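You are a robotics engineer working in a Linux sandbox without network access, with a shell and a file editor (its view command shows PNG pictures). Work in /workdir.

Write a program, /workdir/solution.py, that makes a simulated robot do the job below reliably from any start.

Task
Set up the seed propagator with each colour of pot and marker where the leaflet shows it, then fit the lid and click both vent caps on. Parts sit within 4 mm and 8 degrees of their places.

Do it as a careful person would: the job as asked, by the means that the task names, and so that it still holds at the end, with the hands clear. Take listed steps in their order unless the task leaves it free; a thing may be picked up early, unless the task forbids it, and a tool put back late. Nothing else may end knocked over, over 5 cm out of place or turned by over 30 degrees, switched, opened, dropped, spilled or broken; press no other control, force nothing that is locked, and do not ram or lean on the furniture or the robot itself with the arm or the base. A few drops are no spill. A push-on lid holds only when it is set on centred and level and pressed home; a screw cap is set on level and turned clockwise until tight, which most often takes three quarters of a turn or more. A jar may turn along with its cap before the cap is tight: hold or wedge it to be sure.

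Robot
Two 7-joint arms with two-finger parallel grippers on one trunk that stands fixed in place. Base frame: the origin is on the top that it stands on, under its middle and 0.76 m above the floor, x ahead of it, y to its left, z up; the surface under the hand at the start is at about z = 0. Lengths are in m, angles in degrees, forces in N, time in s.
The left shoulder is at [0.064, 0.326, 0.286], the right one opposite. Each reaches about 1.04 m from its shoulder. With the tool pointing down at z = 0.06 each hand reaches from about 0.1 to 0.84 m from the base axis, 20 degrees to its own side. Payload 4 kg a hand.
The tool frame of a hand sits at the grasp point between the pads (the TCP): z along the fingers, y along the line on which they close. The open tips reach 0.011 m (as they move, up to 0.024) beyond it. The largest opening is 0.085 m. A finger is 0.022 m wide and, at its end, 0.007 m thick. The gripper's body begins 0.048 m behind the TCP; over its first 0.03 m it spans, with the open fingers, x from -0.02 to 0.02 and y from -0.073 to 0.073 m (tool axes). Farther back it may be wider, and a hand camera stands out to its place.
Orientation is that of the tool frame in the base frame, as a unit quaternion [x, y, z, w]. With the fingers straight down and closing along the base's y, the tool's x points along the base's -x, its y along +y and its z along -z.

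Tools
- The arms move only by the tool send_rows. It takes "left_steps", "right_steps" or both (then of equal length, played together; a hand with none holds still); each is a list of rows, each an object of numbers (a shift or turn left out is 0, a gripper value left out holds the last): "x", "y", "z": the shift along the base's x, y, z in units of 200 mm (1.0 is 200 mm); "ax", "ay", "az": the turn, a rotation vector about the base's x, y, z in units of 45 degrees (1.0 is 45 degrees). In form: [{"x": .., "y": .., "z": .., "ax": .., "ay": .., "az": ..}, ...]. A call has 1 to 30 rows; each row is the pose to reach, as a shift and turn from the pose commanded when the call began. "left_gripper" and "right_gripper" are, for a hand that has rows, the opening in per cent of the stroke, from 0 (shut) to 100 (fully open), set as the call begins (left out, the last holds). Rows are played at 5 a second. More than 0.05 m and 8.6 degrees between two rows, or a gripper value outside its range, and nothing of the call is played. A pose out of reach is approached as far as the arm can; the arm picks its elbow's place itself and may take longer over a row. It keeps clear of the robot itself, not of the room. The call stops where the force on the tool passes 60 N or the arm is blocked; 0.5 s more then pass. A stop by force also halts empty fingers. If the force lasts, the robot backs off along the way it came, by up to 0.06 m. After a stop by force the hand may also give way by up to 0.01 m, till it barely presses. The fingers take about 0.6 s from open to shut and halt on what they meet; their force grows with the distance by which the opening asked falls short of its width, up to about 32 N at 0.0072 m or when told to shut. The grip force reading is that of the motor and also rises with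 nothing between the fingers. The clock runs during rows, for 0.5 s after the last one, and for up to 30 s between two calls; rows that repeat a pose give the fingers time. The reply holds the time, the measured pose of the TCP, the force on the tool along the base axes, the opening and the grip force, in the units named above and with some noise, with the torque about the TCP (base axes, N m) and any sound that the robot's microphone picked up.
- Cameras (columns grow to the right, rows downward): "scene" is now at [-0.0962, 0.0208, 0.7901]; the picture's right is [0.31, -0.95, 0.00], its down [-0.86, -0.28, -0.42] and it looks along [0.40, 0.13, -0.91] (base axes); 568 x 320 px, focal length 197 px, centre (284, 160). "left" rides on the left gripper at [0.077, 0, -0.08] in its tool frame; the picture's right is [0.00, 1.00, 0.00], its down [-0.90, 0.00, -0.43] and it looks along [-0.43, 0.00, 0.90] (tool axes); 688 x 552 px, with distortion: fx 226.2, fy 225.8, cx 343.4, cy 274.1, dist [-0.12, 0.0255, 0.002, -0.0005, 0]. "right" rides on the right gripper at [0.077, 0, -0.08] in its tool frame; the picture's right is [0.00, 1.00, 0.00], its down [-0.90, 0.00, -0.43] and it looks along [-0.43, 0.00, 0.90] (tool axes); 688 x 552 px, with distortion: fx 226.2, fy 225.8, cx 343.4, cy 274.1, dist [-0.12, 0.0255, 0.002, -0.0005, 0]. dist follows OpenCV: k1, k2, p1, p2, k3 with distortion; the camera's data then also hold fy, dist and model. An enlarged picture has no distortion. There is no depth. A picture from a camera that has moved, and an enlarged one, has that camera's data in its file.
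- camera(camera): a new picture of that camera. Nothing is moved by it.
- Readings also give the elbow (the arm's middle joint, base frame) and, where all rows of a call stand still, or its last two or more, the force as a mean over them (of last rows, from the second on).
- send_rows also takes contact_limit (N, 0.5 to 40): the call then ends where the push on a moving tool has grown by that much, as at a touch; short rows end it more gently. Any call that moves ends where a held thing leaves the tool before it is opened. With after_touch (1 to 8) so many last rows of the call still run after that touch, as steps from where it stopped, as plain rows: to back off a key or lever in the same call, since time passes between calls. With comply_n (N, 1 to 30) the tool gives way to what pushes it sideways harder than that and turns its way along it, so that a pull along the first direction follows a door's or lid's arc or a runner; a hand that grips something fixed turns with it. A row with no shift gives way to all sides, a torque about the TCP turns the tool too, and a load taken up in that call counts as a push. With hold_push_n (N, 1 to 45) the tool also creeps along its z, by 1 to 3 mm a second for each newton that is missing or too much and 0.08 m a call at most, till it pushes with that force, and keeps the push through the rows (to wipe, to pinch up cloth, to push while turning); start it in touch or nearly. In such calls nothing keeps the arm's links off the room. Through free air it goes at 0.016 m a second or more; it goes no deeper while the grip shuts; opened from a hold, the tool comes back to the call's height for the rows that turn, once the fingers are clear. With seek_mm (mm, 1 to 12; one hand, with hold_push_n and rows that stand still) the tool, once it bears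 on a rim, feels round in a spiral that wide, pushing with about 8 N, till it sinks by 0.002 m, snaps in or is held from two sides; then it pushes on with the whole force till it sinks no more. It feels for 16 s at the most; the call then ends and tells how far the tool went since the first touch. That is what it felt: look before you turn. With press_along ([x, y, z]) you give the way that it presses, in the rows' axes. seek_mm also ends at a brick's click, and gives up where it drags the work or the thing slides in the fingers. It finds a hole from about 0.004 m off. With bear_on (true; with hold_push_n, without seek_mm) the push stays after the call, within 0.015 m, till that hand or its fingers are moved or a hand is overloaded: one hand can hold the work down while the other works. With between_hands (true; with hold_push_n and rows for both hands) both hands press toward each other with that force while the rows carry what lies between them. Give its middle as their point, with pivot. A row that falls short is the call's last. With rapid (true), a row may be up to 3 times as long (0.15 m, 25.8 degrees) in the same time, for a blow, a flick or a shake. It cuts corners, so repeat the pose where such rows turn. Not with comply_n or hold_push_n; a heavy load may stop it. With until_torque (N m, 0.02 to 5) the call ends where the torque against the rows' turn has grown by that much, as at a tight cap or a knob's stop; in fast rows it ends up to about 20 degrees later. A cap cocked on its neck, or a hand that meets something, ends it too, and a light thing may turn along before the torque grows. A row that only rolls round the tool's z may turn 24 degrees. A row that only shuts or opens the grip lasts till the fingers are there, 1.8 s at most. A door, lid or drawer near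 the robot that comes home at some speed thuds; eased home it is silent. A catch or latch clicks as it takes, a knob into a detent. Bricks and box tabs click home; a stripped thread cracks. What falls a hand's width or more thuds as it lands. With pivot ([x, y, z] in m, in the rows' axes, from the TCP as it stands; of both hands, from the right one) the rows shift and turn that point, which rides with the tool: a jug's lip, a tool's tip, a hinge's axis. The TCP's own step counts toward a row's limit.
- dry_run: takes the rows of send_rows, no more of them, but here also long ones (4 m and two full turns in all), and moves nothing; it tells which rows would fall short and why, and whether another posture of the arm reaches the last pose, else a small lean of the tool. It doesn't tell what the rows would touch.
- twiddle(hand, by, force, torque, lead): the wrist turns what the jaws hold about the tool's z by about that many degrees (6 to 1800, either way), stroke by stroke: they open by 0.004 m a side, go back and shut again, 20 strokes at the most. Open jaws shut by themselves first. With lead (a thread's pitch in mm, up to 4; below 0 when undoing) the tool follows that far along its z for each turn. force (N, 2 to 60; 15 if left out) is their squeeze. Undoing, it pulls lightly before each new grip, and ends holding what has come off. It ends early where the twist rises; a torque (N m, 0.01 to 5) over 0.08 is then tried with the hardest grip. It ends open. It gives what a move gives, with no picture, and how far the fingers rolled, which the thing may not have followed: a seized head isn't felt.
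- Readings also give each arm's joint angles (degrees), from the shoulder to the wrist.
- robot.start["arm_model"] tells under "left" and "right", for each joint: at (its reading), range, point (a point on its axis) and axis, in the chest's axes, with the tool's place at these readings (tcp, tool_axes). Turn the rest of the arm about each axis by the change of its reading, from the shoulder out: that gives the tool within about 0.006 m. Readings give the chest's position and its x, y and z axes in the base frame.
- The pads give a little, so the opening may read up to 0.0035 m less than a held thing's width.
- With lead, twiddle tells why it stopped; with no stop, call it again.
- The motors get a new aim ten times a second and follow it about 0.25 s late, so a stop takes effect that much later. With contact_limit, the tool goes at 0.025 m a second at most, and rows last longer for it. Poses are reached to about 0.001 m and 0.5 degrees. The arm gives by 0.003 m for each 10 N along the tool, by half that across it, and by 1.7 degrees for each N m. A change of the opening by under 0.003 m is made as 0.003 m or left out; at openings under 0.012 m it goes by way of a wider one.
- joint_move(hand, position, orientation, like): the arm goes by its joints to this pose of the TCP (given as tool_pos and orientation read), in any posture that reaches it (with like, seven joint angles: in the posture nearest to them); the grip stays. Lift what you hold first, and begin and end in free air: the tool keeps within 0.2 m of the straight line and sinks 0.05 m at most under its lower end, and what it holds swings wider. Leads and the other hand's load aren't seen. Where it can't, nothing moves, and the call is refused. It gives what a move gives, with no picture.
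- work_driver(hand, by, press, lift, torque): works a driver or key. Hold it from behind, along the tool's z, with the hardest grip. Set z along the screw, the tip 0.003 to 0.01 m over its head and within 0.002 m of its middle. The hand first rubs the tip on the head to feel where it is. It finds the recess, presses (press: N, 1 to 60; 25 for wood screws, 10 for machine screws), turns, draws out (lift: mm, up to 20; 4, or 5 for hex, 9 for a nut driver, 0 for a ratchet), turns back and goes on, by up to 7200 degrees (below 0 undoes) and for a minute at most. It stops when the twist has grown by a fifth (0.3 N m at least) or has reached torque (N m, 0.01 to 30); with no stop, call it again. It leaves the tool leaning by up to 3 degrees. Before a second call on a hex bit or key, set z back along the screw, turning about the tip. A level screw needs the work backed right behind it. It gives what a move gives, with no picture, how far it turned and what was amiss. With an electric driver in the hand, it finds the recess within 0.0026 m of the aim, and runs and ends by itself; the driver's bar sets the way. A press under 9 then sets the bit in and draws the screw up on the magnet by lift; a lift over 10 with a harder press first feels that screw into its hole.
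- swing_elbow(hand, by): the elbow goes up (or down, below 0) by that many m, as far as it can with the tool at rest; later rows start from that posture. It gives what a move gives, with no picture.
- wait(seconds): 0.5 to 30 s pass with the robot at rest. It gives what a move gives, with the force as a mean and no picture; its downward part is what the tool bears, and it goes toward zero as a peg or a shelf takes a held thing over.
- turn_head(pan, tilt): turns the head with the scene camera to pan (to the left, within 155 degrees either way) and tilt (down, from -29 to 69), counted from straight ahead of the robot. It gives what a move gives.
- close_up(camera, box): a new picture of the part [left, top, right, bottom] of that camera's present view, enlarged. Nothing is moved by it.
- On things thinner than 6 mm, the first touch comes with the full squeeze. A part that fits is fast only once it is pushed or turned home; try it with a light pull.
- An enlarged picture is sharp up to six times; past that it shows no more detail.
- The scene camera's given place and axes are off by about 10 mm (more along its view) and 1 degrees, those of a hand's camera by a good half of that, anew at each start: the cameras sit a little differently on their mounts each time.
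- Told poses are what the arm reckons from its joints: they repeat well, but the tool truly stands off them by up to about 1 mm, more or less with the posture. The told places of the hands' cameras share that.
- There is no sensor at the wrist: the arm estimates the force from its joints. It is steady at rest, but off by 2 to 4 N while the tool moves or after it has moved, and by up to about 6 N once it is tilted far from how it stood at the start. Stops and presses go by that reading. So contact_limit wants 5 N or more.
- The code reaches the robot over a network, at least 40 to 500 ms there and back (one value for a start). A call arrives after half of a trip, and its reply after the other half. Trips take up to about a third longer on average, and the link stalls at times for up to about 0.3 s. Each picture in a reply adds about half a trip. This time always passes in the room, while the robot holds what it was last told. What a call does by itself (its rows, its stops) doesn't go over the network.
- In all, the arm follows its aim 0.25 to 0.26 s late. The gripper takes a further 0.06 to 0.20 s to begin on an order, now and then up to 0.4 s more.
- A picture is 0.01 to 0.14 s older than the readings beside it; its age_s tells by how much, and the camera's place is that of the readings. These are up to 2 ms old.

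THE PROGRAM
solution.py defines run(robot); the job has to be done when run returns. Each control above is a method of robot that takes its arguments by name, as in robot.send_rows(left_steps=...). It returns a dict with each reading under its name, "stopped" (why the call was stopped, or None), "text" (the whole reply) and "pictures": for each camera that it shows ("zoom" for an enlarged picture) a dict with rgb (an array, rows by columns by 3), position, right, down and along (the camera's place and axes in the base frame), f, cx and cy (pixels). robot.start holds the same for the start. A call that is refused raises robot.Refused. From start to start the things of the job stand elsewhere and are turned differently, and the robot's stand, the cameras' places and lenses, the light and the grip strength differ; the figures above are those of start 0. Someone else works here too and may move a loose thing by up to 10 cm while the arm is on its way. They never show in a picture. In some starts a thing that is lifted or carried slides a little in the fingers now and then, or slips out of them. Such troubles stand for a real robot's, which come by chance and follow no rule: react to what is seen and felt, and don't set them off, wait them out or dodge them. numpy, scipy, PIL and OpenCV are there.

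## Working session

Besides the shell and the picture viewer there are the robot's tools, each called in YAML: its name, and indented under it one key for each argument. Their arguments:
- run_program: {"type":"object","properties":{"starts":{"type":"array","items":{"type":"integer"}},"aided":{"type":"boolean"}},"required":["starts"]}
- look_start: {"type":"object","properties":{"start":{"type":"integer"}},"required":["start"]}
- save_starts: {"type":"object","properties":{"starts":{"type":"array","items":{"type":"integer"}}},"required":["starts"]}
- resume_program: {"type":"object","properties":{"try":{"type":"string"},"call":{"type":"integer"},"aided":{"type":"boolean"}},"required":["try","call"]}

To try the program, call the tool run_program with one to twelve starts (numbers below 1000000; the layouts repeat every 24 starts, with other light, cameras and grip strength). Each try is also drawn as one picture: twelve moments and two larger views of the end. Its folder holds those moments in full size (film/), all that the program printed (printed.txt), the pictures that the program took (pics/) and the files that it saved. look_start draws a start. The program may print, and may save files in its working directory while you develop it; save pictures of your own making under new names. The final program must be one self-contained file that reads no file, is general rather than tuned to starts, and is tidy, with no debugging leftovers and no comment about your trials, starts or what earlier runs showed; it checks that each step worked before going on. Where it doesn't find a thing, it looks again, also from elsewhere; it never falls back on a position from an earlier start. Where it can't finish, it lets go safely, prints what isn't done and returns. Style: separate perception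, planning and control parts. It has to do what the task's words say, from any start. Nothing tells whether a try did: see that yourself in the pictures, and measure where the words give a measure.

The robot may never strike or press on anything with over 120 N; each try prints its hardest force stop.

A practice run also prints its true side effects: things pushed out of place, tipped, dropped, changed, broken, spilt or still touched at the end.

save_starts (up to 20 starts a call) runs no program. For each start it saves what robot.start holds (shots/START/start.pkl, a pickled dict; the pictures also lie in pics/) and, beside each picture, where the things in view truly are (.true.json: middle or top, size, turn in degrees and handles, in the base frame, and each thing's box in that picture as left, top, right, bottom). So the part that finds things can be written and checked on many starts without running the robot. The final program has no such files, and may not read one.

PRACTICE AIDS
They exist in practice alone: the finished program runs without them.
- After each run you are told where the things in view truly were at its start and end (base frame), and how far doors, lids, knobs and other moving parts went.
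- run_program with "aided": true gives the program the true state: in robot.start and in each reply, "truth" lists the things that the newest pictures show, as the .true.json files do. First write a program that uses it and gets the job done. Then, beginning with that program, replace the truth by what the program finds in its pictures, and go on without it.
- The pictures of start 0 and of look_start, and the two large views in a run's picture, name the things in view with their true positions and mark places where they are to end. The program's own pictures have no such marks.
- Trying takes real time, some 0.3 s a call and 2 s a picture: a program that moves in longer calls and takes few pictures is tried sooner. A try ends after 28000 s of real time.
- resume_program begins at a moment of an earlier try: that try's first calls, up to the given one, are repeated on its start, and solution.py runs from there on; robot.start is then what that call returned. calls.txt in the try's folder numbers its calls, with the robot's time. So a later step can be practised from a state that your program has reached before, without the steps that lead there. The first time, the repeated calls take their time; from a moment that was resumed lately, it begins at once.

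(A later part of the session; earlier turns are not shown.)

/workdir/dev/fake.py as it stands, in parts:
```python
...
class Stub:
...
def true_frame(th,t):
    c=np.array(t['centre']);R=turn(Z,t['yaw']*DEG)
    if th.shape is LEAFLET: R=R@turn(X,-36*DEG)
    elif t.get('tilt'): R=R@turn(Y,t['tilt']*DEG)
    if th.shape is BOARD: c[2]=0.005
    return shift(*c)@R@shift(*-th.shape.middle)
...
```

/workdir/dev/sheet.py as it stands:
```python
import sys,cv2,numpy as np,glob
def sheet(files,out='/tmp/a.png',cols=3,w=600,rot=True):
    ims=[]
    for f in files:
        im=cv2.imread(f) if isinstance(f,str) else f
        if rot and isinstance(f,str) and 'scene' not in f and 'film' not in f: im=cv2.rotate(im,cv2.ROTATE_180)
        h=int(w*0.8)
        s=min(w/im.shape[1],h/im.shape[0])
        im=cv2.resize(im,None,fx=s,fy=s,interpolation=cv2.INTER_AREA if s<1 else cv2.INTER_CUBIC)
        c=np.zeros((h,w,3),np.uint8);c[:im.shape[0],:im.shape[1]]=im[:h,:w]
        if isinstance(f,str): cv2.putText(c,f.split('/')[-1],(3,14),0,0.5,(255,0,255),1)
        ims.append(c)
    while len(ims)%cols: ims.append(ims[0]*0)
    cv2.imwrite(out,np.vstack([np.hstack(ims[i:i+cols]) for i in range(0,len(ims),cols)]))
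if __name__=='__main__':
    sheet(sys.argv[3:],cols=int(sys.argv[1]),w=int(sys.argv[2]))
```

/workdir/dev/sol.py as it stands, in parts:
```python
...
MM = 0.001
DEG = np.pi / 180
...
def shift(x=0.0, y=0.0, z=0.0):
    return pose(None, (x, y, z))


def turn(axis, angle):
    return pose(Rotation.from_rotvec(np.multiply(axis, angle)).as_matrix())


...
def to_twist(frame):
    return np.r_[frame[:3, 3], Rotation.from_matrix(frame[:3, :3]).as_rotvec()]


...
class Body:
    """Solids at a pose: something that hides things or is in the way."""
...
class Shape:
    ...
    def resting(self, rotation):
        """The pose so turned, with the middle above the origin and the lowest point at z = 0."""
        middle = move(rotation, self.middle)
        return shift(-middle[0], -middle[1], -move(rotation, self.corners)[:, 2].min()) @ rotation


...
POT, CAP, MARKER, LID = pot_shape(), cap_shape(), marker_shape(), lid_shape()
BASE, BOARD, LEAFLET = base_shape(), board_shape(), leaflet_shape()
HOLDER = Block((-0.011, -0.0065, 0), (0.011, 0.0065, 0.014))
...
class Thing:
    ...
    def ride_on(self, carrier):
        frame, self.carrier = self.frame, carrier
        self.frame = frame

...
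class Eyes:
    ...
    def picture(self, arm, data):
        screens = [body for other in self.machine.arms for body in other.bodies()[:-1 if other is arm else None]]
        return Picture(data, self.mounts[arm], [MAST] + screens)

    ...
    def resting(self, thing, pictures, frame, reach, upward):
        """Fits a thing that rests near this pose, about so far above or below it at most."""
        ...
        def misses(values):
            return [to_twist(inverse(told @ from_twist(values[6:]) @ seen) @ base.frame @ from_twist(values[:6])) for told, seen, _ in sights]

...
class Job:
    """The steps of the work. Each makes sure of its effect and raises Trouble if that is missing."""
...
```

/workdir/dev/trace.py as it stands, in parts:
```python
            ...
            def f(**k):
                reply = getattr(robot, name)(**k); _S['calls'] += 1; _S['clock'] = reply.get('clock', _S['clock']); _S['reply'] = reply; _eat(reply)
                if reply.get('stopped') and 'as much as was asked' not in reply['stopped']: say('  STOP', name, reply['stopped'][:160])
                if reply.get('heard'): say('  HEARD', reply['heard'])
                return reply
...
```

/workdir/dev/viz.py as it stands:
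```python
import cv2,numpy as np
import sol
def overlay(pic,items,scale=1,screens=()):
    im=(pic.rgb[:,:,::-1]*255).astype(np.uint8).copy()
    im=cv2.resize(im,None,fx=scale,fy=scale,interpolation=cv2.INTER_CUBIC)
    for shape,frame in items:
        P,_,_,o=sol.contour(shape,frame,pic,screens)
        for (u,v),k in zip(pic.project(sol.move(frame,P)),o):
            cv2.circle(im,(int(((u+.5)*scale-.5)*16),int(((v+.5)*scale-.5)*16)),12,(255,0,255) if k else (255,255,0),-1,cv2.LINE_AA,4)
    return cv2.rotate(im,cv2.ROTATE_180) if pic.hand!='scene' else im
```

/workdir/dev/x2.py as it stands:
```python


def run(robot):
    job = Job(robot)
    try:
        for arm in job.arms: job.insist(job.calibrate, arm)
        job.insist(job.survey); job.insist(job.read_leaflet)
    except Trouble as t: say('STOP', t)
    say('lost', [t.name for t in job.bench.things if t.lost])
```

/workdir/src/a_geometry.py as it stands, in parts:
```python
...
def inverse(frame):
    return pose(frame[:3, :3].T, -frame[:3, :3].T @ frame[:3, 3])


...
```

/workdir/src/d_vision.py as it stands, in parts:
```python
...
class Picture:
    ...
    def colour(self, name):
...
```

run_program:
  starts: [25,29,37,46]
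  aided: true

```text
start 25: the program ran to its end; ended at 185 s after 96 calls; force stops 0; side effects: none; picture: runs/010_start25/film.png
truly, at the start (base frame, m): propagator base middle [0.238, -0.109, 0.017], turned 85.0 degrees; yellow seed pot middle [0.344, 0.277, 0.037], turned -172.0 degrees; lettuce plant marker middle [0.391, 0.141, 0.05], turned -90.0 degrees; blue seed pot middle [0.186, 0.332, 0.027], turned -156.0 degrees; kale plant marker middle [0.39, 0.265, 0.05], turned -90.0 degrees; white seed pot middle [0.142, 0.141, 0.037], turned 34.0 degrees; leek plant marker middle [0.392, 0.079, 0.05], turned -90.0 degrees; red seed pot middle [0.319, 0.172, 0.037], turned -123.0 degrees; pea plant marker middle [0.391, 0.203, 0.05], turned -90.0 degrees; propagator lid middle [0.26, -0.351, 0.074], turned 88.0 degrees; vent cap middle [0.342, 0.051, 0.018], turned 174.0 degrees; vent cap middle [0.121, 0.058, 0.016], turned 117.0 degrees; marigold drawer middle [0.603, 0.141, 0.376], slid to 0.0 (shut 0.0, open 0.1); sorrel drawer middle [0.603, -0.145, 0.376], slid to 0.0 (shut 0.0, open 0.1); cosmos drawer middle [0.603, 0.284, 0.376], slid to 0.0 (shut 0.0, open 0.1); fennel drawer middle [0.603, -0.002, 0.376], slid to 0.0 (shut 0.0, open 0.1)
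truly, at the end (base frame, m): propagator base middle [0.238, -0.109, 0.017], turned 85.0 degrees; yellow seed pot middle [0.344, 0.277, 0.037], turned -172.0 degrees; lettuce plant marker middle [0.391, 0.141, 0.05], turned -90.0 degrees; blue seed pot middle [0.186, 0.332, 0.027], turned -156.0 degrees; kale plant marker middle [0.39, 0.265, 0.05], turned -90.0 degrees; white seed pot middle [0.142, 0.141, 0.037], turned 34.0 degrees; leek plant marker middle [0.392, 0.079, 0.05], turned -90.0 degrees; red seed pot middle [0.319, 0.172, 0.037], turned -123.0 degrees; pea plant marker middle [0.391, 0.203, 0.05], turned -90.0 degrees; propagator lid middle [0.26, -0.351, 0.074], turned 88.0 degrees; vent cap middle [0.342, 0.051, 0.018], turned 174.0 degrees; vent cap middle [0.121, 0.058, 0.016], turned 117.0 degrees; sorrel drawer middle [0.603, -0.145, 0.376], slid to 0.0 (shut 0.0, open 0.1); fennel drawer middle [0.603, -0.002, 0.376], slid to 0.0 (shut 0.0, open 0.1); leaflet middle [0.558, -0.15, 0.133], turned -89.0 degrees; lid board middle [0.284, -0.382, 0.005], turned -90.0 degrees
truly, parts that move: marigold drawer slides from 0 (shut) to 100 (open) mm: 0 at the start, 0 to 0 on the way, 0 at the end; sorrel drawer slides from 0 (shut) to 100 (open) mm: 0 at the start, 0 to 0 on the way, 0 at the end; cosmos drawer slides from 0 (shut) to 100 (open) mm: 0 at the start, 0 to 0 on the way, 0 at the end; fennel drawer slides from 0 (shut) to 100 (open) mm: 0 at the start, 0 to 0 on the way, 0 at the end
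aw 84.2/85.0 zooms 1
[17 32s 31r] calibrate left True [-3.6 -1.4  1.8 -0.3  0.  -0.2] err [-0.1  0.6  0.2] tilt 0.0/0 yaw 84.3/85.0
[28 55s 49r] calibrate right True [ 0.8  5.5  2.6  0.1 -0.5 -0.2] err [1.1 0.  0.1] tilt 0.0/0 yaw 84.7/85.0
[28 55s 49r] scan [330.   0.   0.] [ 0.4  0.  -0.9] ['lid', 'leaflet', 'red pot', 'white pot']
[31 61s 56r]   spot lid err [ 2.5 -1.2 -2.6] tilt 0.0/0 yaw 88.1/88.0 zooms 1
[32 61s 58r]   spot leaflet err [-24.4   0.4   2. ] tilt 27.1/0 yaw -88.7/-89.0 zooms 1
[33 61s 61r]   spot red pot err [1.6 0.1 0.5] tilt 0.0/0 zooms 1
[34 61s 71r]   spot white pot err [1.7 0.1 0.4] tilt 0.0/0 zooms 1
[35 61s 76r]   spot yellow pot err [1.6 0.6 0.7] tilt 0.0/0 zooms 1
[37 61s 79r]   spot red marker MISS zooms 2
[39 61s 85r]   spot white marker MISS zooms 2
[40 61s 89r]   spot yellow marker err [ 0.2 -0.4  1.6] tilt 0.0/0 yaw 88.8/-90.0 zooms 1
[41 61s 92r]   spot vent cap 1 err [1.5 0.1 1. ] tilt 0.0/0 zooms 1
[42 61s 94r]   spot vent cap 2 err [ 1.5 -0.4  0.9] tilt 27.1/27 zooms 1
[43 61s 98r]   spot board 1 err [ 1.4  0.6 -7.4] tilt 0.0/0 yaw 90.6/-90.0 zooms 1
[43 61s 101r] scan [330. 330.   0.] [ 0.4  0.  -0.9] ['blue pot', 'red marker', 'white marker', 'blue marker']
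[50 95s 112r]   spot blue pot err [ 0.2  0.6 -0.4] tilt 0.0/0 zooms 2
[51 95s 114r]   spot red marker err [ 2.3 -1.8 -4.9] tilt 0.0/0 yaw 90.4/-90.0 zooms 1
[55 95s 124r]   spot white marker MISS zooms 4
[56 95s 126r]   spot blue marker err [-3.3  3.2  4.3] tilt 0.0/0 yaw 90.4/-90.0 zooms 1
[56 95s 128r] scan [ 330. -330.    0.] [ 0.4  0.  -0.9] ['white marker', 'board 2']
[61 112s 139r]   spot white marker MISS zooms 1
[61 112s 140r] scan [330.   0.   0.] [ 0.4  0.  -0.9] ['white marker']
[67 121s 153r]   spot white marker MISS zooms 3
[67 121s 153r] scan [330. 330.   0.] [ 0.4  0.  -0.9] ['white marker']
[76 133s 168r]   spot white marker MISS zooms 4
[76 133s 168r] scan [ 330. -330.    0.] [ 0.4  0.  -0.9] ['white marker']
[81 144s 178r]   spot white marker MISS zooms 1
[81 144s 178r] scan [150.   0.   0.] [ 0.4  0.  -0.9] ['white marker']
[87 156s 191r]   spot white marker MISS zooms 3
[87 156s 191r] scan [150. 330.   0.] [ 0.4  0.  -0.9] ['white marker']
[92 167s 202r]   spot white marker err [ 11.3 -13.3  -3.9] tilt 0.0/0 yaw 102.0/-90.0 zooms 1
[96 185s 213r] leaflet [['yellow', 'blue', 'white', 'red'], ['yellow', 'blue', 'white', 'red']] ends {'right': np.float64(-0.8349999999999999), 'left': np.float64(0.5000000000000013)}
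[96 185s 213r] lost ['board 2']

start 29: the program ran to its end; ended at 213 s after 111 calls; force stops 0; side effects: none; picture: runs/010_start29/film.png
truly, at the start (base frame, m): propagator base middle [0.268, 0.108, 0.017], turned -88.0 degrees; yellow seed pot middle [0.296, 0.552, 0.025], turned 17.0 degrees; lettuce plant marker middle [0.4, 0.334, 0.05], turned -90.0 degrees; blue seed pot middle [0.455, 0.365, 0.032], turned 89.0 degrees; kale plant marker middle [0.4, 0.458, 0.05], turned -90.0 degrees; white seed pot middle [0.164, 0.487, 0.037], turned -163.0 degrees; leek plant marker middle [0.4, 0.272, 0.05], turned -90.0 degrees; red seed pot middle [0.334, 0.366, 0.037], turned -83.0 degrees; pea plant marker middle [0.4, 0.396, 0.05], turned -90.0 degrees; propagator lid middle [0.266, -0.169, 0.074], turned -88.0 degrees; vent cap middle [0.337, 0.286, 0.018], turned -162.0 degrees; vent cap middle [0.186, 0.281, 0.018], turned -74.0 degrees; leaflet middle [0.555, 0.062, 0.133], turned -88.0 degrees; seed pot board middle [0.285, 0.365, 0.012], turned -90.0 degrees; lid board middle [0.266, -0.169, 0.005], turned -88.0 degrees
truly, at the end (base frame, m): propagator base middle [0.268, 0.108, 0.017], turned -88.0 degrees; yellow seed pot middle [0.296, 0.552, 0.025], turned 17.0 degrees; lettuce plant marker middle [0.4, 0.334, 0.05], turned -90.0 degrees; blue seed pot middle [0.455, 0.365, 0.032], turned 89.0 degrees; kale plant marker middle [0.4, 0.458, 0.05], turned -90.0 degrees; white seed pot middle [0.164, 0.487, 0.037], turned -163.0 degrees; leek plant marker middle [0.4, 0.272, 0.05], turned -90.0 degrees; red seed pot middle [0.334, 0.366, 0.037], turned -83.0 degrees; pea plant marker middle [0.4, 0.396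, 0.05], turned -90.0 degrees; propagator lid middle [0.266, -0.169, 0.074], turned -88.0 degrees; vent cap middle [0.337, 0.286, 0.018], turned -162.0 degrees; vent cap middle [0.186, 0.281, 0.018], turned -74.0 degrees; sorrel drawer middle [0.603, 0.055, 0.376], slid to 0.0 (shut 0.0, open 0.1); fennel drawer middle [0.603, 0.198, 0.376], slid to 0.0 (shut 0.0, open 0.1); marigold drawer middle [0.603, 0.341, 0.376], slid to 0.0 (shut 0.0, open 0.1); leaflet middle [0.555, 0.062, 0.133], turned -88.0 degrees
truly, parts that move: marigold drawer slides from 0 (shut) to 100 (open) mm: 0 at the start, 0 to 0 on the way, 0 at the end; fennel drawer slides from 0 (shut) to 100 (open) mm: 0 at the start, 0 to 0 on the way, 0 at the end; cosmos drawer slides from 0 (shut) to 100 (open) mm: 0 at the start, 0 to 0 on the way, 0 at the end; sorrel drawer slides from 0 (shut) to 100 (open) mm: 0 at the start, 0 to 0 on the way, 0 at the end
MISS zooms 3
[40 75s 87r]   spot blue pot MISS zooms 1
[41 75s 93r]   spot yellow pot MISS zooms 1
[42 75s 94r]   spot red marker err [ 2.   4.6 -3.1] tilt 0.0/0 yaw 90.1/-90.0 zooms 1
[43 75s 101r]   spot white marker err [ 0.8  0.9 -0.9] tilt 0.0/0 yaw 90.0/-90.0 zooms 1
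[44 75s 103r]   spot blue marker MISS zooms 1
[45 75s 106r]   spot yellow marker err [ 1.1  1.9 -1.7] tilt 0.0/0 yaw 90.0/-90.0 zooms 1
[46 75s 107r]   spot vent cap 1 err [-0.2 -0.8  0.6] tilt 0.0/0 zooms 1
[47 75s 108r]   spot vent cap 2 err [ 0.1 -1.   0.2] tilt 0.0/0 zooms 1
[47 75s 110r] scan [330. 330.   0.] [ 0.4  0.  -0.9] ['white pot', 'blue pot', 'yellow pot', 'blue marker']
[54 110s 129r]   spot white pot MISS zooms 2
[56 110s 132r]   spot blue pot MISS zooms 2
[57 110s 137r]   spot yellow pot err [ 0.4 -1.1  1.4] tilt 83.5/84 zooms 1
[60 110s 141r]   spot blue marker MISS zooms 3
[60 110s 143r] scan [ 330. -330.    0.] [ 0.4  0.  -0.9] ['white pot', 'blue pot', 'blue marker', 'board 1']
[64 130s 157r]   spot white pot MISS zooms 1
[64 130s 157r] scan [330.   0.   0.] [ 0.4  0.  -0.9] ['white pot', 'blue pot', 'blue marker']
[70 141s 172r]   spot white pot MISS zooms 2
[72 141s 176r]   spot blue pot MISS zooms 2
[74 141s 179r]   spot blue marker MISS zooms 2
[74 141s 179r] scan [330. 330.   0.] [ 0.4  0.  -0.9] ['white pot', 'blue pot', 'blue marker']
[79 156s 192r]   spot white pot MISS zooms 1
[81 156s 196r]   spot blue pot MISS zooms 2
[85 156s 200r]   spot blue marker MISS zooms 4
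[85 156s 200r] scan [ 330. -330.    0.] [ 0.4  0.  -0.9] ['white pot', 'blue pot', 'blue marker']
[90 170s 212r]   spot white pot MISS zooms 2
[90 170s 212r] scan [150.   0.   0.] [ 0.4  0.  -0.9] ['white pot', 'blue pot', 'blue marker']
[95 180s 229r]   spot blue pot MISS zooms 1
[97 180s 232r]   spot blue marker err [ 3.2  6.6 -3.2] tilt 0.0/0 yaw 90.1/-90.0 zooms 2
[97 180s 232r] scan [150. 330.   0.] [ 0.4  0.  -0.9] ['white pot', 'blue pot']
[102 197s 242r]   spot white pot err [ 0.2  0.1 -1.2] tilt 0.0/0 zooms 1
[103 197s 245r]   spot blue pot MISS zooms 1
[103 197s 245r] scan [ 150. -330.    0.] [ 0.4  0.  -0.9] ['blue pot']
[104 204s 248r] scan [480.   0.   0.] [ 0.4  0.  -0.9] ['blue pot']
[108 208s 253r]   spot blue pot err [ 0.2  1.  -0.7] tilt 16.9/17 zooms 1
[111 213s 257r] leaflet [['yellow', 'blue', 'white', 'red'], ['yellow', 'blue', 'white', 'red']] ends {'right': np.float64(-0.5949999999999996), 'left': np.float64(0.6950000000000016)}
[111 213s 257r] lost ['board 1', 'board 2']

start 37: the program ran to its end; ended at 207 s after 102 calls; force stops 0; side effects: none; picture: runs/010_start37/film.png
truly, at the start (base frame, m): propagator base middle [0.295, -0.01, 0.017], turned -90.0 degrees; yellow seed pot middle [0.336, 0.391, 0.037], turned 156.0 degrees; lettuce plant marker middle [0.4, 0.234, 0.05], turned -90.0 degrees; blue seed pot middle [0.185, 0.298, 0.037], turned -139.0 degrees; kale plant marker middle [0.4, 0.358, 0.05], turned -90.0 degrees; white seed pot middle [0.138, 0.451, 0.025], turned -146.0 degrees; leek plant marker middle [0.4, 0.172, 0.05], turned -90.0 degrees; red seed pot middle [0.333, 0.303, 0.037], turned -68.0 degrees; pea plant marker middle [0.4, 0.296, 0.05], turned -90.0 degrees; propagator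 lid middle [0.259, -0.271, 0.074], turned -11.0 degrees; vent cap middle [0.196, 0.129, 0.016], turned -101.0 degrees; vent cap middle [0.128, 0.192, 0.016], turned 74.0 degrees; leaflet middle [0.565, -0.01, 0.133], turned -90.0 degrees; seed pot board middle [0.285, 0.265, 0.012], turned -90.0 degrees; lid board middle [0.299, -0.29, 0.005], turned -89.0 degrees
truly, at the end (base frame, m): propagator base middle [0.295, -0.01, 0.017], turned -90.0 degrees; yellow seed pot middle [0.336, 0.391, 0.037], turned 156.0 degrees; lettuce plant marker middle [0.4, 0.234, 0.05], turned -90.0 degrees; blue seed pot middle [0.185, 0.298, 0.037], turned -139.0 degrees; kale plant marker middle [0.4, 0.358, 0.05], turned -90.0 degrees; white seed pot middle [0.138, 0.451, 0.025], turned -146.0 degrees; leek plant marker middle [0.4, 0.172, 0.05], turned -90.0 degrees; red seed pot middle [0.333, 0.303, 0.037], turned -68.0 degrees; pea plant marker middle [0.4, 0.296, 0.05], turned -90.0 degrees; propagator lid middle [0.259, -0.271, 0.074], turned -11.0 degrees; vent cap middle [0.196, 0.129, 0.016], turned -101.0 degrees; vent cap middle [0.128, 0.192, 0.016], turned 74.0 degrees; sorrel drawer middle [0.603, -0.045, 0.376], slid to 0.0 (shut 0.0, open 0.1); fennel drawer middle [0.603, 0.098, 0.376], slid to 0.0 (shut 0.0, open 0.1); cosmos drawer middle [0.603, 0.384, 0.376], slid to 0.0 (shut 0.0, open 0.1); leaflet middle [0.565, -0.01, 0.133], turned -90.0 degrees
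truly, parts that move: cosmos drawer slides from 0 (shut) to 100 (open) mm: 0 at the start, 0 to 0 on the way, 0 at the end; marigold drawer slides from 0 (shut) to 100 (open) mm: 0 at the start, 0 to 0 on the way, 0 at the end; sorrel drawer slides from 0 (shut) to 100 (open) mm: 0 at the start, 0 to 0 on the way, 0 at the end; fennel drawer slides from 0 (shut) to 100 (open) mm: 0 at the start, 0 to 0 on the way, 0 at the end
64s 55r] calibrate right True [ 3.4  7.3  4.2 -0.1  0.1 -0.1] err [ 0.1  1.6 -0.1] tilt 0.0/0 yaw -89.9/-90.0
[30 64s 55r] scan [330.   0.   0.] [ 0.4  0.  -0.9] ['lid', 'leaflet', 'red pot', 'white pot']
[33 70s 63r]   spot lid err [ 0.8  1.9 -1.6] tilt 0.0/0 yaw 168.9/-11.0 zooms 1
[34 70s 66r]   spot leaflet err [-27.1   1.9   2.8] tilt 27.1/0 yaw -89.9/-90.0 zooms 1
[35 70s 69r]   spot red pot err [-0.2  1.9  0.4] tilt 0.0/0 zooms 1
[37 70s 80r]   spot white pot MISS zooms 2
[38 70s 82r]   spot blue pot err [-0.2  1.7  0.3] tilt 0.0/0 zooms 1
[39 70s 86r]   spot yellow pot err [0.1 2.8 0. ] tilt 0.0/0 zooms 1
[40 70s 88r]   spot red marker err [ 3.3  6.8 -3.8] tilt 0.0/0 yaw 90.0/-90.0 zooms 1
[43 70s 97r]   spot white marker MISS zooms 3
[44 70s 99r]   spot blue marker err [ 3.1  7.8 -3.6] tilt 0.0/0 yaw 90.0/-90.0 zooms 1
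[45 70s 102r]   spot yellow marker err [-3.7 -2.1  4.2] tilt 0.0/0 yaw 88.5/-90.0 zooms 1
[46 70s 103r]   spot vent cap 1 err [0.2 1.1 0.9] tilt 26.7/27 zooms 1
[47 70s 105r]   spot vent cap 2 err [-0.2  1.1  0.4] tilt 27.5/28 zooms 1
[48 70s 109r]   spot board 1 err [-0.1  1.8 -7.3] tilt 0.0/0 yaw 90.1/-90.0 zooms 1
[49 70s 113r]   spot board 2 MISS zooms 1
[49 70s 113r] scan [330. 330.   0.] [ 0.4  0.  -0.9] ['white pot', 'white marker', 'board 2']
[56 109s 132r]   spot white pot MISS zooms 2
[59 109s 139r]   spot white marker MISS zooms 3
[59 109s 141r] scan [ 330. -330.    0.] [ 0.4  0.  -0.9] ['white pot', 'white marker', 'board 2']
[64 127s 156r]   spot white pot MISS zooms 2
[67 127s 163r]   spot white marker MISS zooms 3
[67 127s 165r] scan [330.   0.   0.] [ 0.4  0.  -0.9] ['white pot', 'white marker']
[73 142s 181r]   spot white pot MISS zooms 3
[74 142s 186r]   spot white marker err [-0.3  1.8 -1. ] tilt 0.0/0 yaw 89.6/-90.0 zooms 1
[74 142s 186r] scan [330. 330.   0.] [ 0.4  0.  -0.9] ['white pot']
[80 159s 200r]   spot white pot MISS zooms 2
[80 159s 200r] scan [ 330. -330.    0.] [ 0.4  0.  -0.9] ['white pot']
[86 170s 213r]   spot white pot MISS zooms 3
[86 170s 213r] scan [150.   0.   0.] [ 0.4  0.  -0.9] ['white pot']
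[93 179s 230r]   spot white pot MISS zooms 4
[93 179s 230r] scan [150. 330.   0.] [ 0.4  0.  -0.9] ['white pot']
[98 195s 242r]   spot white pot err [ 0.7 -2.2  3.4] tilt 84.3/84 zooms 1
[102 206s 248r] leaflet [['yellow', 'blue', 'white', 'red'], ['yellow', 'blue', 'white', 'red']] ends {'right': np.float64(-0.6899999999999997), 'left': np.float64(0.6000000000000014)}
[102 206s 248r] lost ['board 2']

start 46: the program ran to its end; ended at 170 s after 93 calls; force stops 0; side effects: none; picture: runs/010_start46/film.png
truly, at the start (base frame, m): propagator base middle [0.29, -0.023, 0.017], turned -85.0 degrees; yellow seed pot middle [0.34, 0.395, 0.037], turned 153.0 degrees; lettuce plant marker middle [0.402, 0.254, 0.05], turned -87.0 degrees; blue seed pot middle [0.456, 0.327, 0.032], turned -58.0 degrees; kale plant marker middle [0.396, 0.378, 0.05], turned -87.0 degrees; white seed pot middle [0.214, 0.424, 0.032], turned -126.0 degrees; leek plant marker middle [0.405, 0.192, 0.05], turned -87.0 degrees; red seed pot middle [0.235, 0.25, 0.037], turned 121.0 degrees; pea plant marker middle [0.399, 0.316, 0.05], turned -87.0 degrees; propagator lid middle [0.278, -0.295, 0.074], turned -112.0 degrees; vent cap middle [0.126, 0.183, 0.014], turned 111.0 degrees; vent cap middle [0.228, 0.139, 0.015], turned 13.0 degrees; marigold drawer middle [0.603, 0.241, 0.376], slid to 0.0 (shut 0.0, open 0.1); sorrel drawer middle [0.603, -0.045, 0.376], slid to 0.0 (shut 0.0, open 0.1); cosmos drawer middle [0.603, 0.384, 0.376], slid to 0.0 (shut 0.0, open 0.1); fennel drawer middle [0.603, 0.098, 0.376], slid to 0.0 (shut 0.0, open 0.1)
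truly, at the end (base frame, m): propagator base middle [0.29, -0.023, 0.017], turned -85.0 degrees; yellow seed pot middle [0.34, 0.395, 0.037], turned 153.0 degrees; lettuce plant marker middle [0.402, 0.254, 0.05], turned -87.0 degrees; blue seed pot middle [0.456, 0.327, 0.032], turned -58.0 degrees; kale plant marker middle [0.396, 0.378, 0.05], turned -87.0 degrees; white seed pot middle [0.214, 0.424, 0.032], turned -126.0 degrees; leek plant marker middle [0.405, 0.192, 0.05], turned -87.0 degrees; red seed pot middle [0.235, 0.25, 0.037], turned 121.0 degrees; pea plant marker middle [0.399, 0.316, 0.05], turned -87.0 degrees; propagator lid middle [0.278, -0.295, 0.074], turned -112.0 degrees; vent cap middle [0.126, 0.183, 0.014], turned 111.0 degrees; vent cap middle [0.228, 0.139, 0.015], turned 13.0 degrees; sorrel drawer middle [0.603, -0.045, 0.376], slid to 0.0 (shut 0.0, open 0.1); fennel drawer middle [0.603, 0.098, 0.376], slid to 0.0 (shut 0.0, open 0.1); cosmos drawer middle [0.603, 0.384, 0.376], slid to 0.0 (shut 0.0, open 0.1); marigold drawer middle [0.603, 0.241, 0.376], slid to 0.0 (shut 0.0, open 0.1)
truly, parts that move: marigold drawer slides from 0 (shut) to 100 (open) mm: 0 at the start, 0 to 0 on the way, 0 at the end; sorrel drawer slides from 0 (shut) to 100 (open) mm: 0 at the start, 0 to 0 on the way, 0 at the end; cosmos drawer slides from 0 (shut) to 100 (open) mm: 0 at the start, 0 to 0 on the way, 0 at the end; fennel drawer slides from 0 (shut) to 100 (open) mm: 0 at the start, 0 to 0 on the way, 0 at the end
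e left True [ 6.3  0.6 -0.3 -0.2  0.3  0.3] err [0.6 0.3 0.1] tilt 0.0/0 yaw -85.2/-85.0
[30 62s 53r] calibrate right True [-2.1  5.3  3.1 -0.2  0.3 -0.2] err [-0.  -0.2 -0.1] tilt 0.0/0 yaw -85.2/-85.0
[30 62s 53r] scan [330.   0.   0.] [ 0.4  0.  -0.9] ['lid', 'leaflet', 'red pot', 'white pot']
[33 67s 60r]   spot lid err [-0.4  0.3  0.6] tilt 0.0/0 yaw 68.4/-112.0 zooms 1
[34 67s 62r]   spot leaflet err [-26.6   0.6   3.5] tilt 27.1/0 yaw -91.6/-92.0 zooms 1
[35 67s 66r]   spot red pot err [ 0.1  0.1 -1. ] tilt 0.0/0 zooms 1
[38 67s 78r]   spot white pot MISS zooms 3
[40 67s 82r]   spot blue pot MISS zooms 2
[41 67s 85r]   spot yellow pot err [ 1.   1.6 -1.8] tilt 0.0/0 zooms 1
[42 67s 87r]   spot red marker err [-4.3 -7.3  4.4] tilt 0.0/0 yaw 91.0/-87.0 zooms 1
[43 67s 94r]   spot white marker err [ 1.9  1.1 -2.3] tilt 0.0/0 yaw 92.8/-87.0 zooms 1
[47 67s 100r]   spot blue marker err [ 4.7  7.5 -5.8] tilt 0.0/0 yaw 92.8/-87.0 zooms 4
[48 67s 102r]   spot yellow marker err [ 0.  -0.7 -0.1] tilt 0.0/0 yaw 92.4/-87.0 zooms 1
[49 67s 103r]   spot vent cap 1 err [-0.3 -1.2  0.2] tilt 18.6/19 zooms 1
[50 67s 105r]   spot vent cap 2 err [-0.3 -0.5  1.2] tilt 26.3/26 zooms 1
[51 67s 109r]   spot board 1 err [-0.4  0.1 -8.4] tilt 0.0/0 yaw 92.7/-87.0 zooms 1
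[51 67s 111r] scan [330. 330.   0.] [ 0.4  0.  -0.9] ['white pot', 'blue pot', 'board 2']
[57 105s 127r]   spot white pot err [0.4 0.2 0.1] tilt 18.6/19 zooms 1
[58 105s 130r]   spot blue pot MISS zooms 1
[58 105s 131r] scan [ 330. -330.    0.] [ 0.4  0.  -0.9] ['blue pot', 'board 2']
[61 118s 137r] scan [330.   0.   0.] [ 0.4  0.  -0.9] ['blue pot']
[67 124s 144r]   spot blue pot MISS zooms 2
[67 124s 144r] scan [330. 330.   0.] [ 0.4  0.  -0.9] ['blue pot']
[72 133s 152r]   spot blue pot MISS zooms 1
[72 133s 152r] scan [ 330. -330.    0.] [ 0.4  0.  -0.9] ['blue pot']
[75 140s 157r] scan [150.   0.   0.] [ 0.4  0.  -0.9] ['blue pot']
[80 146s 163r]   spot blue pot MISS zooms 1
[80 146s 163r] scan [150. 330.   0.] [ 0.4  0.  -0.9] ['blue pot']
[85 156s 172r]   spot blue pot MISS zooms 1
[85 156s 172r] scan [ 150. -330.    0.] [ 0.4  0.  -0.9] ['blue pot']
[86 160s 175r] scan [480.   0.   0.] [ 0.4  0.  -0.9] ['blue pot']
[90 165s 180r]   spot blue pot err [ 0.1 -0.4 -1.4] tilt 15.6/16 zooms 1
[93 170s 184r] leaflet [['yellow', 'blue', 'white', 'red'], ['yellow', 'blue', 'white', 'red']] ends {'right': np.float64(-0.6949999999999997), 'left': np.float64(0.6000000000000014)}
[93 170s 184r] lost ['board 2']
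```

```bash
cd /workdir; ls -l --time-style=full-iso runs/010*/printed.txt runs/010*/solution.py; ls runs/010_start25 | head -5
cat > dev/replay.py <<'EOF'
"""rebuild the job state and picture of a traced run"""
import pickle,glob,cv2,numpy as np,os
from sol import *
import fake
np.set_printoptions(precision=1,suppress=True,linewidth=200)
def tw(T): return to_twist(T)/np.repeat([MM,DEG],3)
_jobs={}
def numbers(run): return sorted(int(f[-8:-4]) for f in glob.glob(f'/workdir/runs/{run}/p[0-9]*.pkl'))
def load(run,n):
    d=pickle.load(open(f'/workdir/runs/{run}/p{n:04d}.pkl','rb'))
    k=int(run.split('start')[1])%24
    if k not in _jobs: _jobs[k]=Job(fake.Stub(k))
    j=_jobs[k];b=j.bench;by={t.name:t for t in b.things}
    for t in b.things: t.carrier=None;t.local,t.lost=d['things'][t.name]
    for a in j.arms:
        a.frame,a.joints,a.opening,ld=d['arms'][a.side];a.load=by.get(ld)
        if a.load: a.load.ride_on(a);a.load_width=a.opening
    arm=[a for a in j.arms if a.side==d['side']][0];j.eyes.mounts[arm]=d['mount'];b.ends=d['ends']
    b.holders=[Body('holder',f,[HOLDER]) for f in d['holders']]
    data=dict(d['data']);data['rgb']=cv2.imdecode(data.pop('png'),1)
    j.by,j.truth,j.wide=by,d['truth'],data.get('dist') is not None
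    return j,arm,j.eyes.picture(arm,data)
def true_frames(j,th):
    ts=j.truth.get('caps',[]) if th.shape is CAP else [j.truth[th.name]] if th.name in j.truth else []
    out=[]
    for t in ts:
        c=np.array(t['centre'])
        if th.shape is LEAFLET: out.append(shift(*c)@turn(Z,t['yaw']*DEG)@shift(0,-.026,0)@turn(X,-27*DEG)@shift(*-th.shape.middle))
        else: out.append(fake.true_frame(th,t))
    return out
def bgr(pic): return cv2.rotate((pic.rgb[:,:,::-1]*255).astype(np.uint8),cv2.ROTATE_180)
def grey(m): return cv2.rotate(cv2.cvtColor((np.clip(m,0,1)*255).astype(np.uint8),cv2.COLOR_GRAY2BGR),cv2.ROTATE_180)
EOF
sed -i "s/return cv2.rotate(im,cv2.ROTATE_180) if pic.hand!='scene' else im/return cv2.rotate(im,cv2.ROTATE_180)/" dev/viz.py
cat > /tmp/t4.py <<'EOF'
import sys;sys.path.insert(0,'/workdir/dev')
from replay import *
from sheet import sheet
ims=[]
for run in ('010_start25','010_start29'):
    c=0
    for n in numbers(run):
        j,a,p=load(run,n)
        if j.wide and n>25 and c<3:
            c+=1;ims.append(bgr(p));print(run,n,a.side,p.eye/MM,a.joints/DEG)
sheet(ims,'/tmp/a.png',3,660)
EOF
python3 /tmp/t4.py; sed -n 1,14p runs/010_start25/calls.txt | tr '\n' ';'; sed -n 43,49p runs/010_start25/calls.txt | tr '\n' ';'
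```

```text
-rw-r--r-- 1 agent agent  2614 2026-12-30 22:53:23.624165832 +0000 runs/010_start25/printed.txt
-rw-r--r-- 1 agent agent 99732 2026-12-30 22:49:50.354604826 +0000 runs/010_start25/solution.py
-rw-r--r-- 1 agent agent  3215 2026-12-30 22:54:08.256167463 +0000 runs/010_start29/printed.txt
-rw-r--r-- 1 agent agent 99732 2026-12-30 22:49:50.703850535 +0000 runs/010_start29/solution.py
-rw-r--r-- 1 agent agent  2754 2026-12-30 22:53:59.904167158 +0000 runs/010_start37/printed.txt
-rw-r--r-- 1 agent agent 99732 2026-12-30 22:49:50.548957564 +0000 runs/010_start37/solution.py
-rw-r--r-- 1 agent agent  2658 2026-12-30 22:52:54.700164774 +0000 runs/010_start46/printed.txt
-rw-r--r-- 1 agent agent 99732 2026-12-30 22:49:49.905308312 +0000 runs/010_start46/solution.py
calls.txt
film
film.png
p0004.pkl
p0005.pkl
010_start25 30 right [193.9   0.4 331.2] [ 61.6  10.   -5.6 104.1  16.7  61.  105.3]
010_start25 48 left [194.  376.3 327.9] [ -18.6  -19.3   -1.2  130.   -11.1   57.6 -137.5]
010_start25 60 right [ 287.8 -313.6  355.9] [  2.2   0.3   4.3 112.3  -0.2  67.6 162.1]
010_start29 33 right [188.9   0.3 331. ] [ 62.3  10.   -5.2 104.1  16.9  61.  105.1]
010_start29 52 left [203.2 375.6 326.5] [ -18.4  -19.3   -0.6  130.1  -11.3   57.7 -137.5]
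010_start29 63 right [ 282.4 -312.1  356.4] [  3.3   0.2   5.1 112.4   0.   67.6 161.8]
1 3.1 s joint_move;2 5.3 s joint_move;3 7.6 s joint_move;4 7.7 s camera;5 10.9 s close_up;6 13.1 s joint_move;7 13.2 s close_up;8 16.6 s joint_move;9 16.8 s close_up;10 19.0 s joint_move;11 22.4 s joint_move;12 25.9 s joint_move;13 27.9 s joint_move;14 28.0 s close_up;43 83.2 s close_up;44 87.9 s joint_move;45 90.1 s joint_move;46 93.4 s joint_move;47 95.1 s joint_move;48 95.2 s camera;49 96.1 s close_up;
```

View /tmp/a.png

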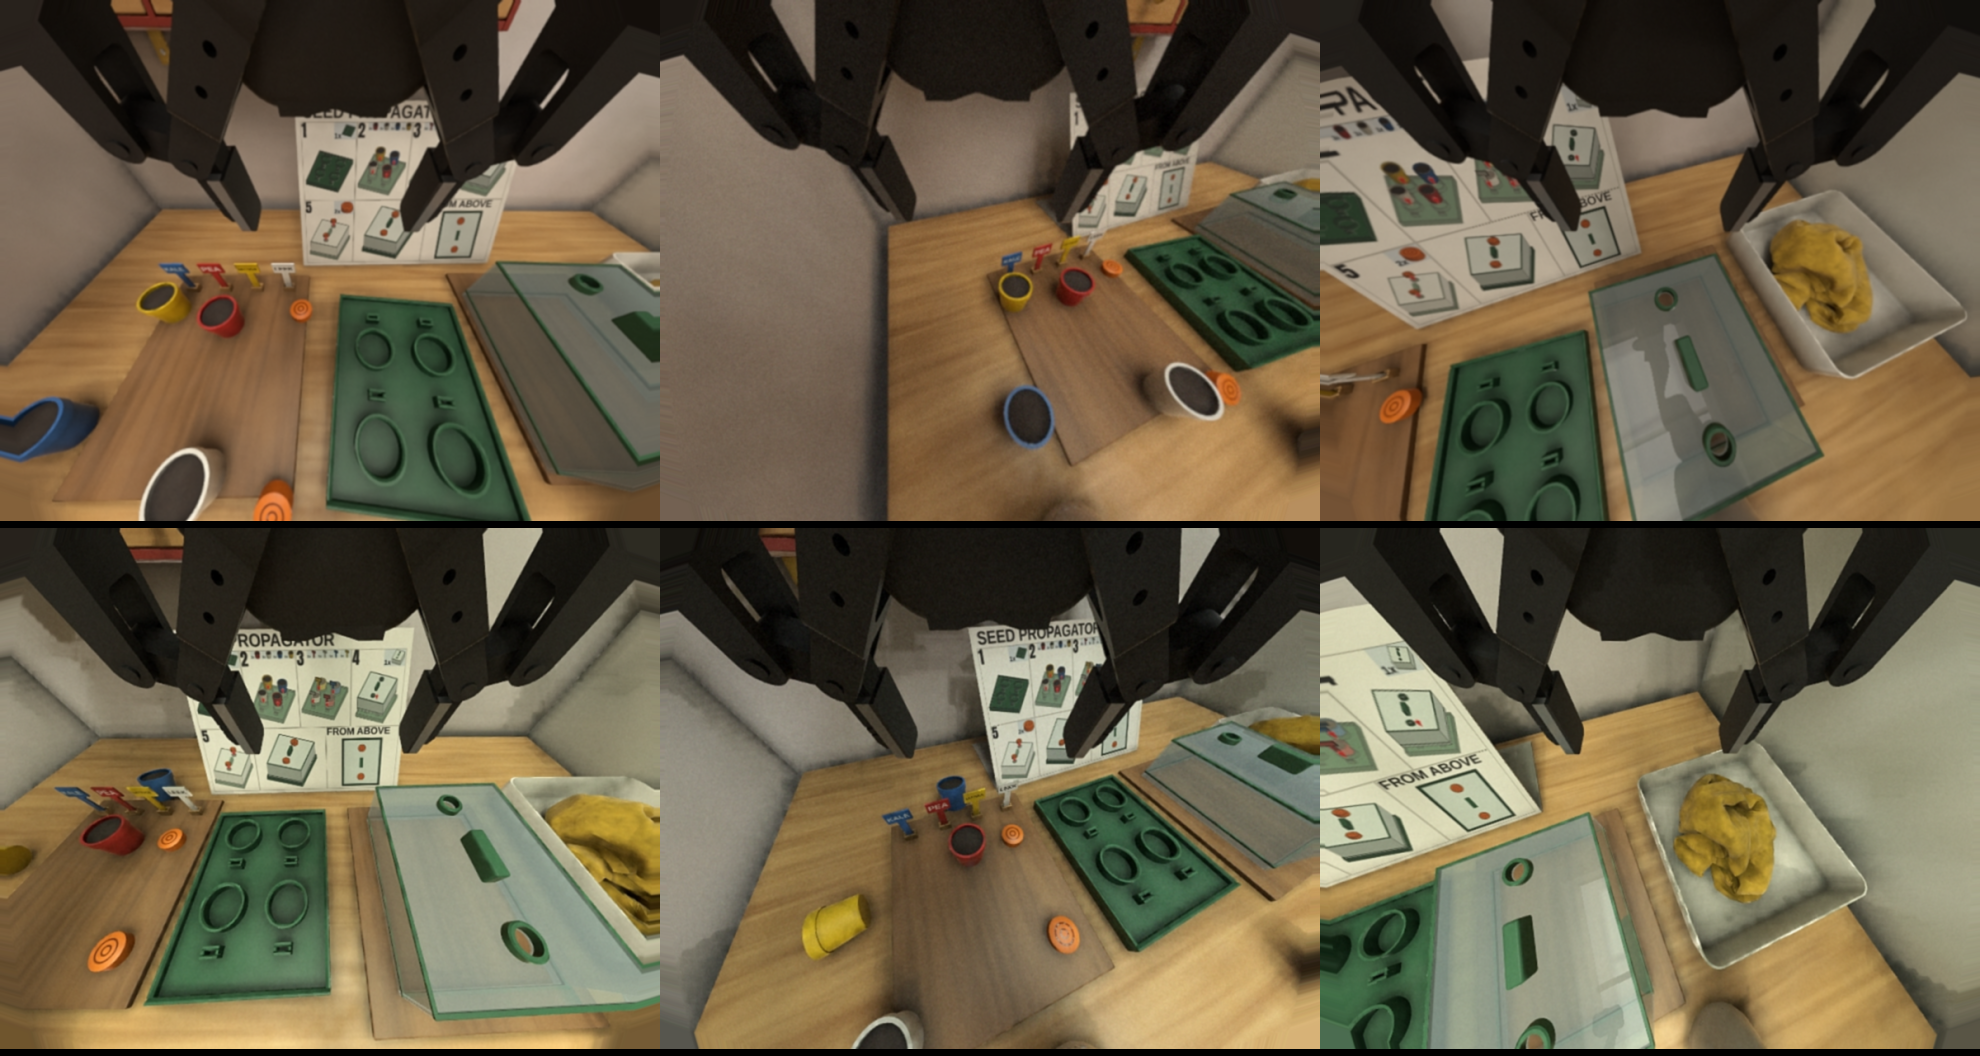

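```bash
cd /workdir; cat > /tmp/t5.py <<'EOF'
import sys;sys.path.insert(0,'/workdir/dev')
from replay import *
from viz import overlay
from sheet import sheet
ims=[]
for run,n,name in (('010_start37',40,'red marker'),('010_start25',38,'white marker'),('010_start46',89+1,'blue pot'),('010_start29',55,'blue pot'),('010_start25',52,'white marker'),('010_start46',47,'blue marker')):
    j,a,p=load(run,n);th=j.by[name];T=true_frames(j,th)[0]
    f=j.eyes.resting(th,[p],T,4*MM,6*MM);print(run,n,name,round(f.quality,2),f.count,tw(inverse(T)@f.frame))
    ims+= [overlay(p,[(th.shape,f.frame)]),grey(p.colour(th.colour))]
sheet(ims,'/tmp/a.png',4,500)
EOF
python3 /tmp/t5.py
```

```text
010_start37 40 red marker 0.72 148 [ 4.8 -4.9  5.6  0.   0.  -1.6]
010_start25 38 white marker 0.27 149 [ 0.4 -4.4 -0.6  0.   0.  -0.5]
010_start46 90 blue pot 0.22 229 [ 1.8 -2.  -0.5 -1.5 -0.7  5.5]
010_start29 55 blue pot 0.23 208 [ 3.1 -1.4 -2.6  0.8 -3.1 -3.1]
010_start25 52 white marker 0.0 0 [0. 0. 0. 0. 0. 0.]
010_start46 47 blue marker 0.62 148 [ 9.9 -5.4  5.2  0.   0.  -2. ]
```

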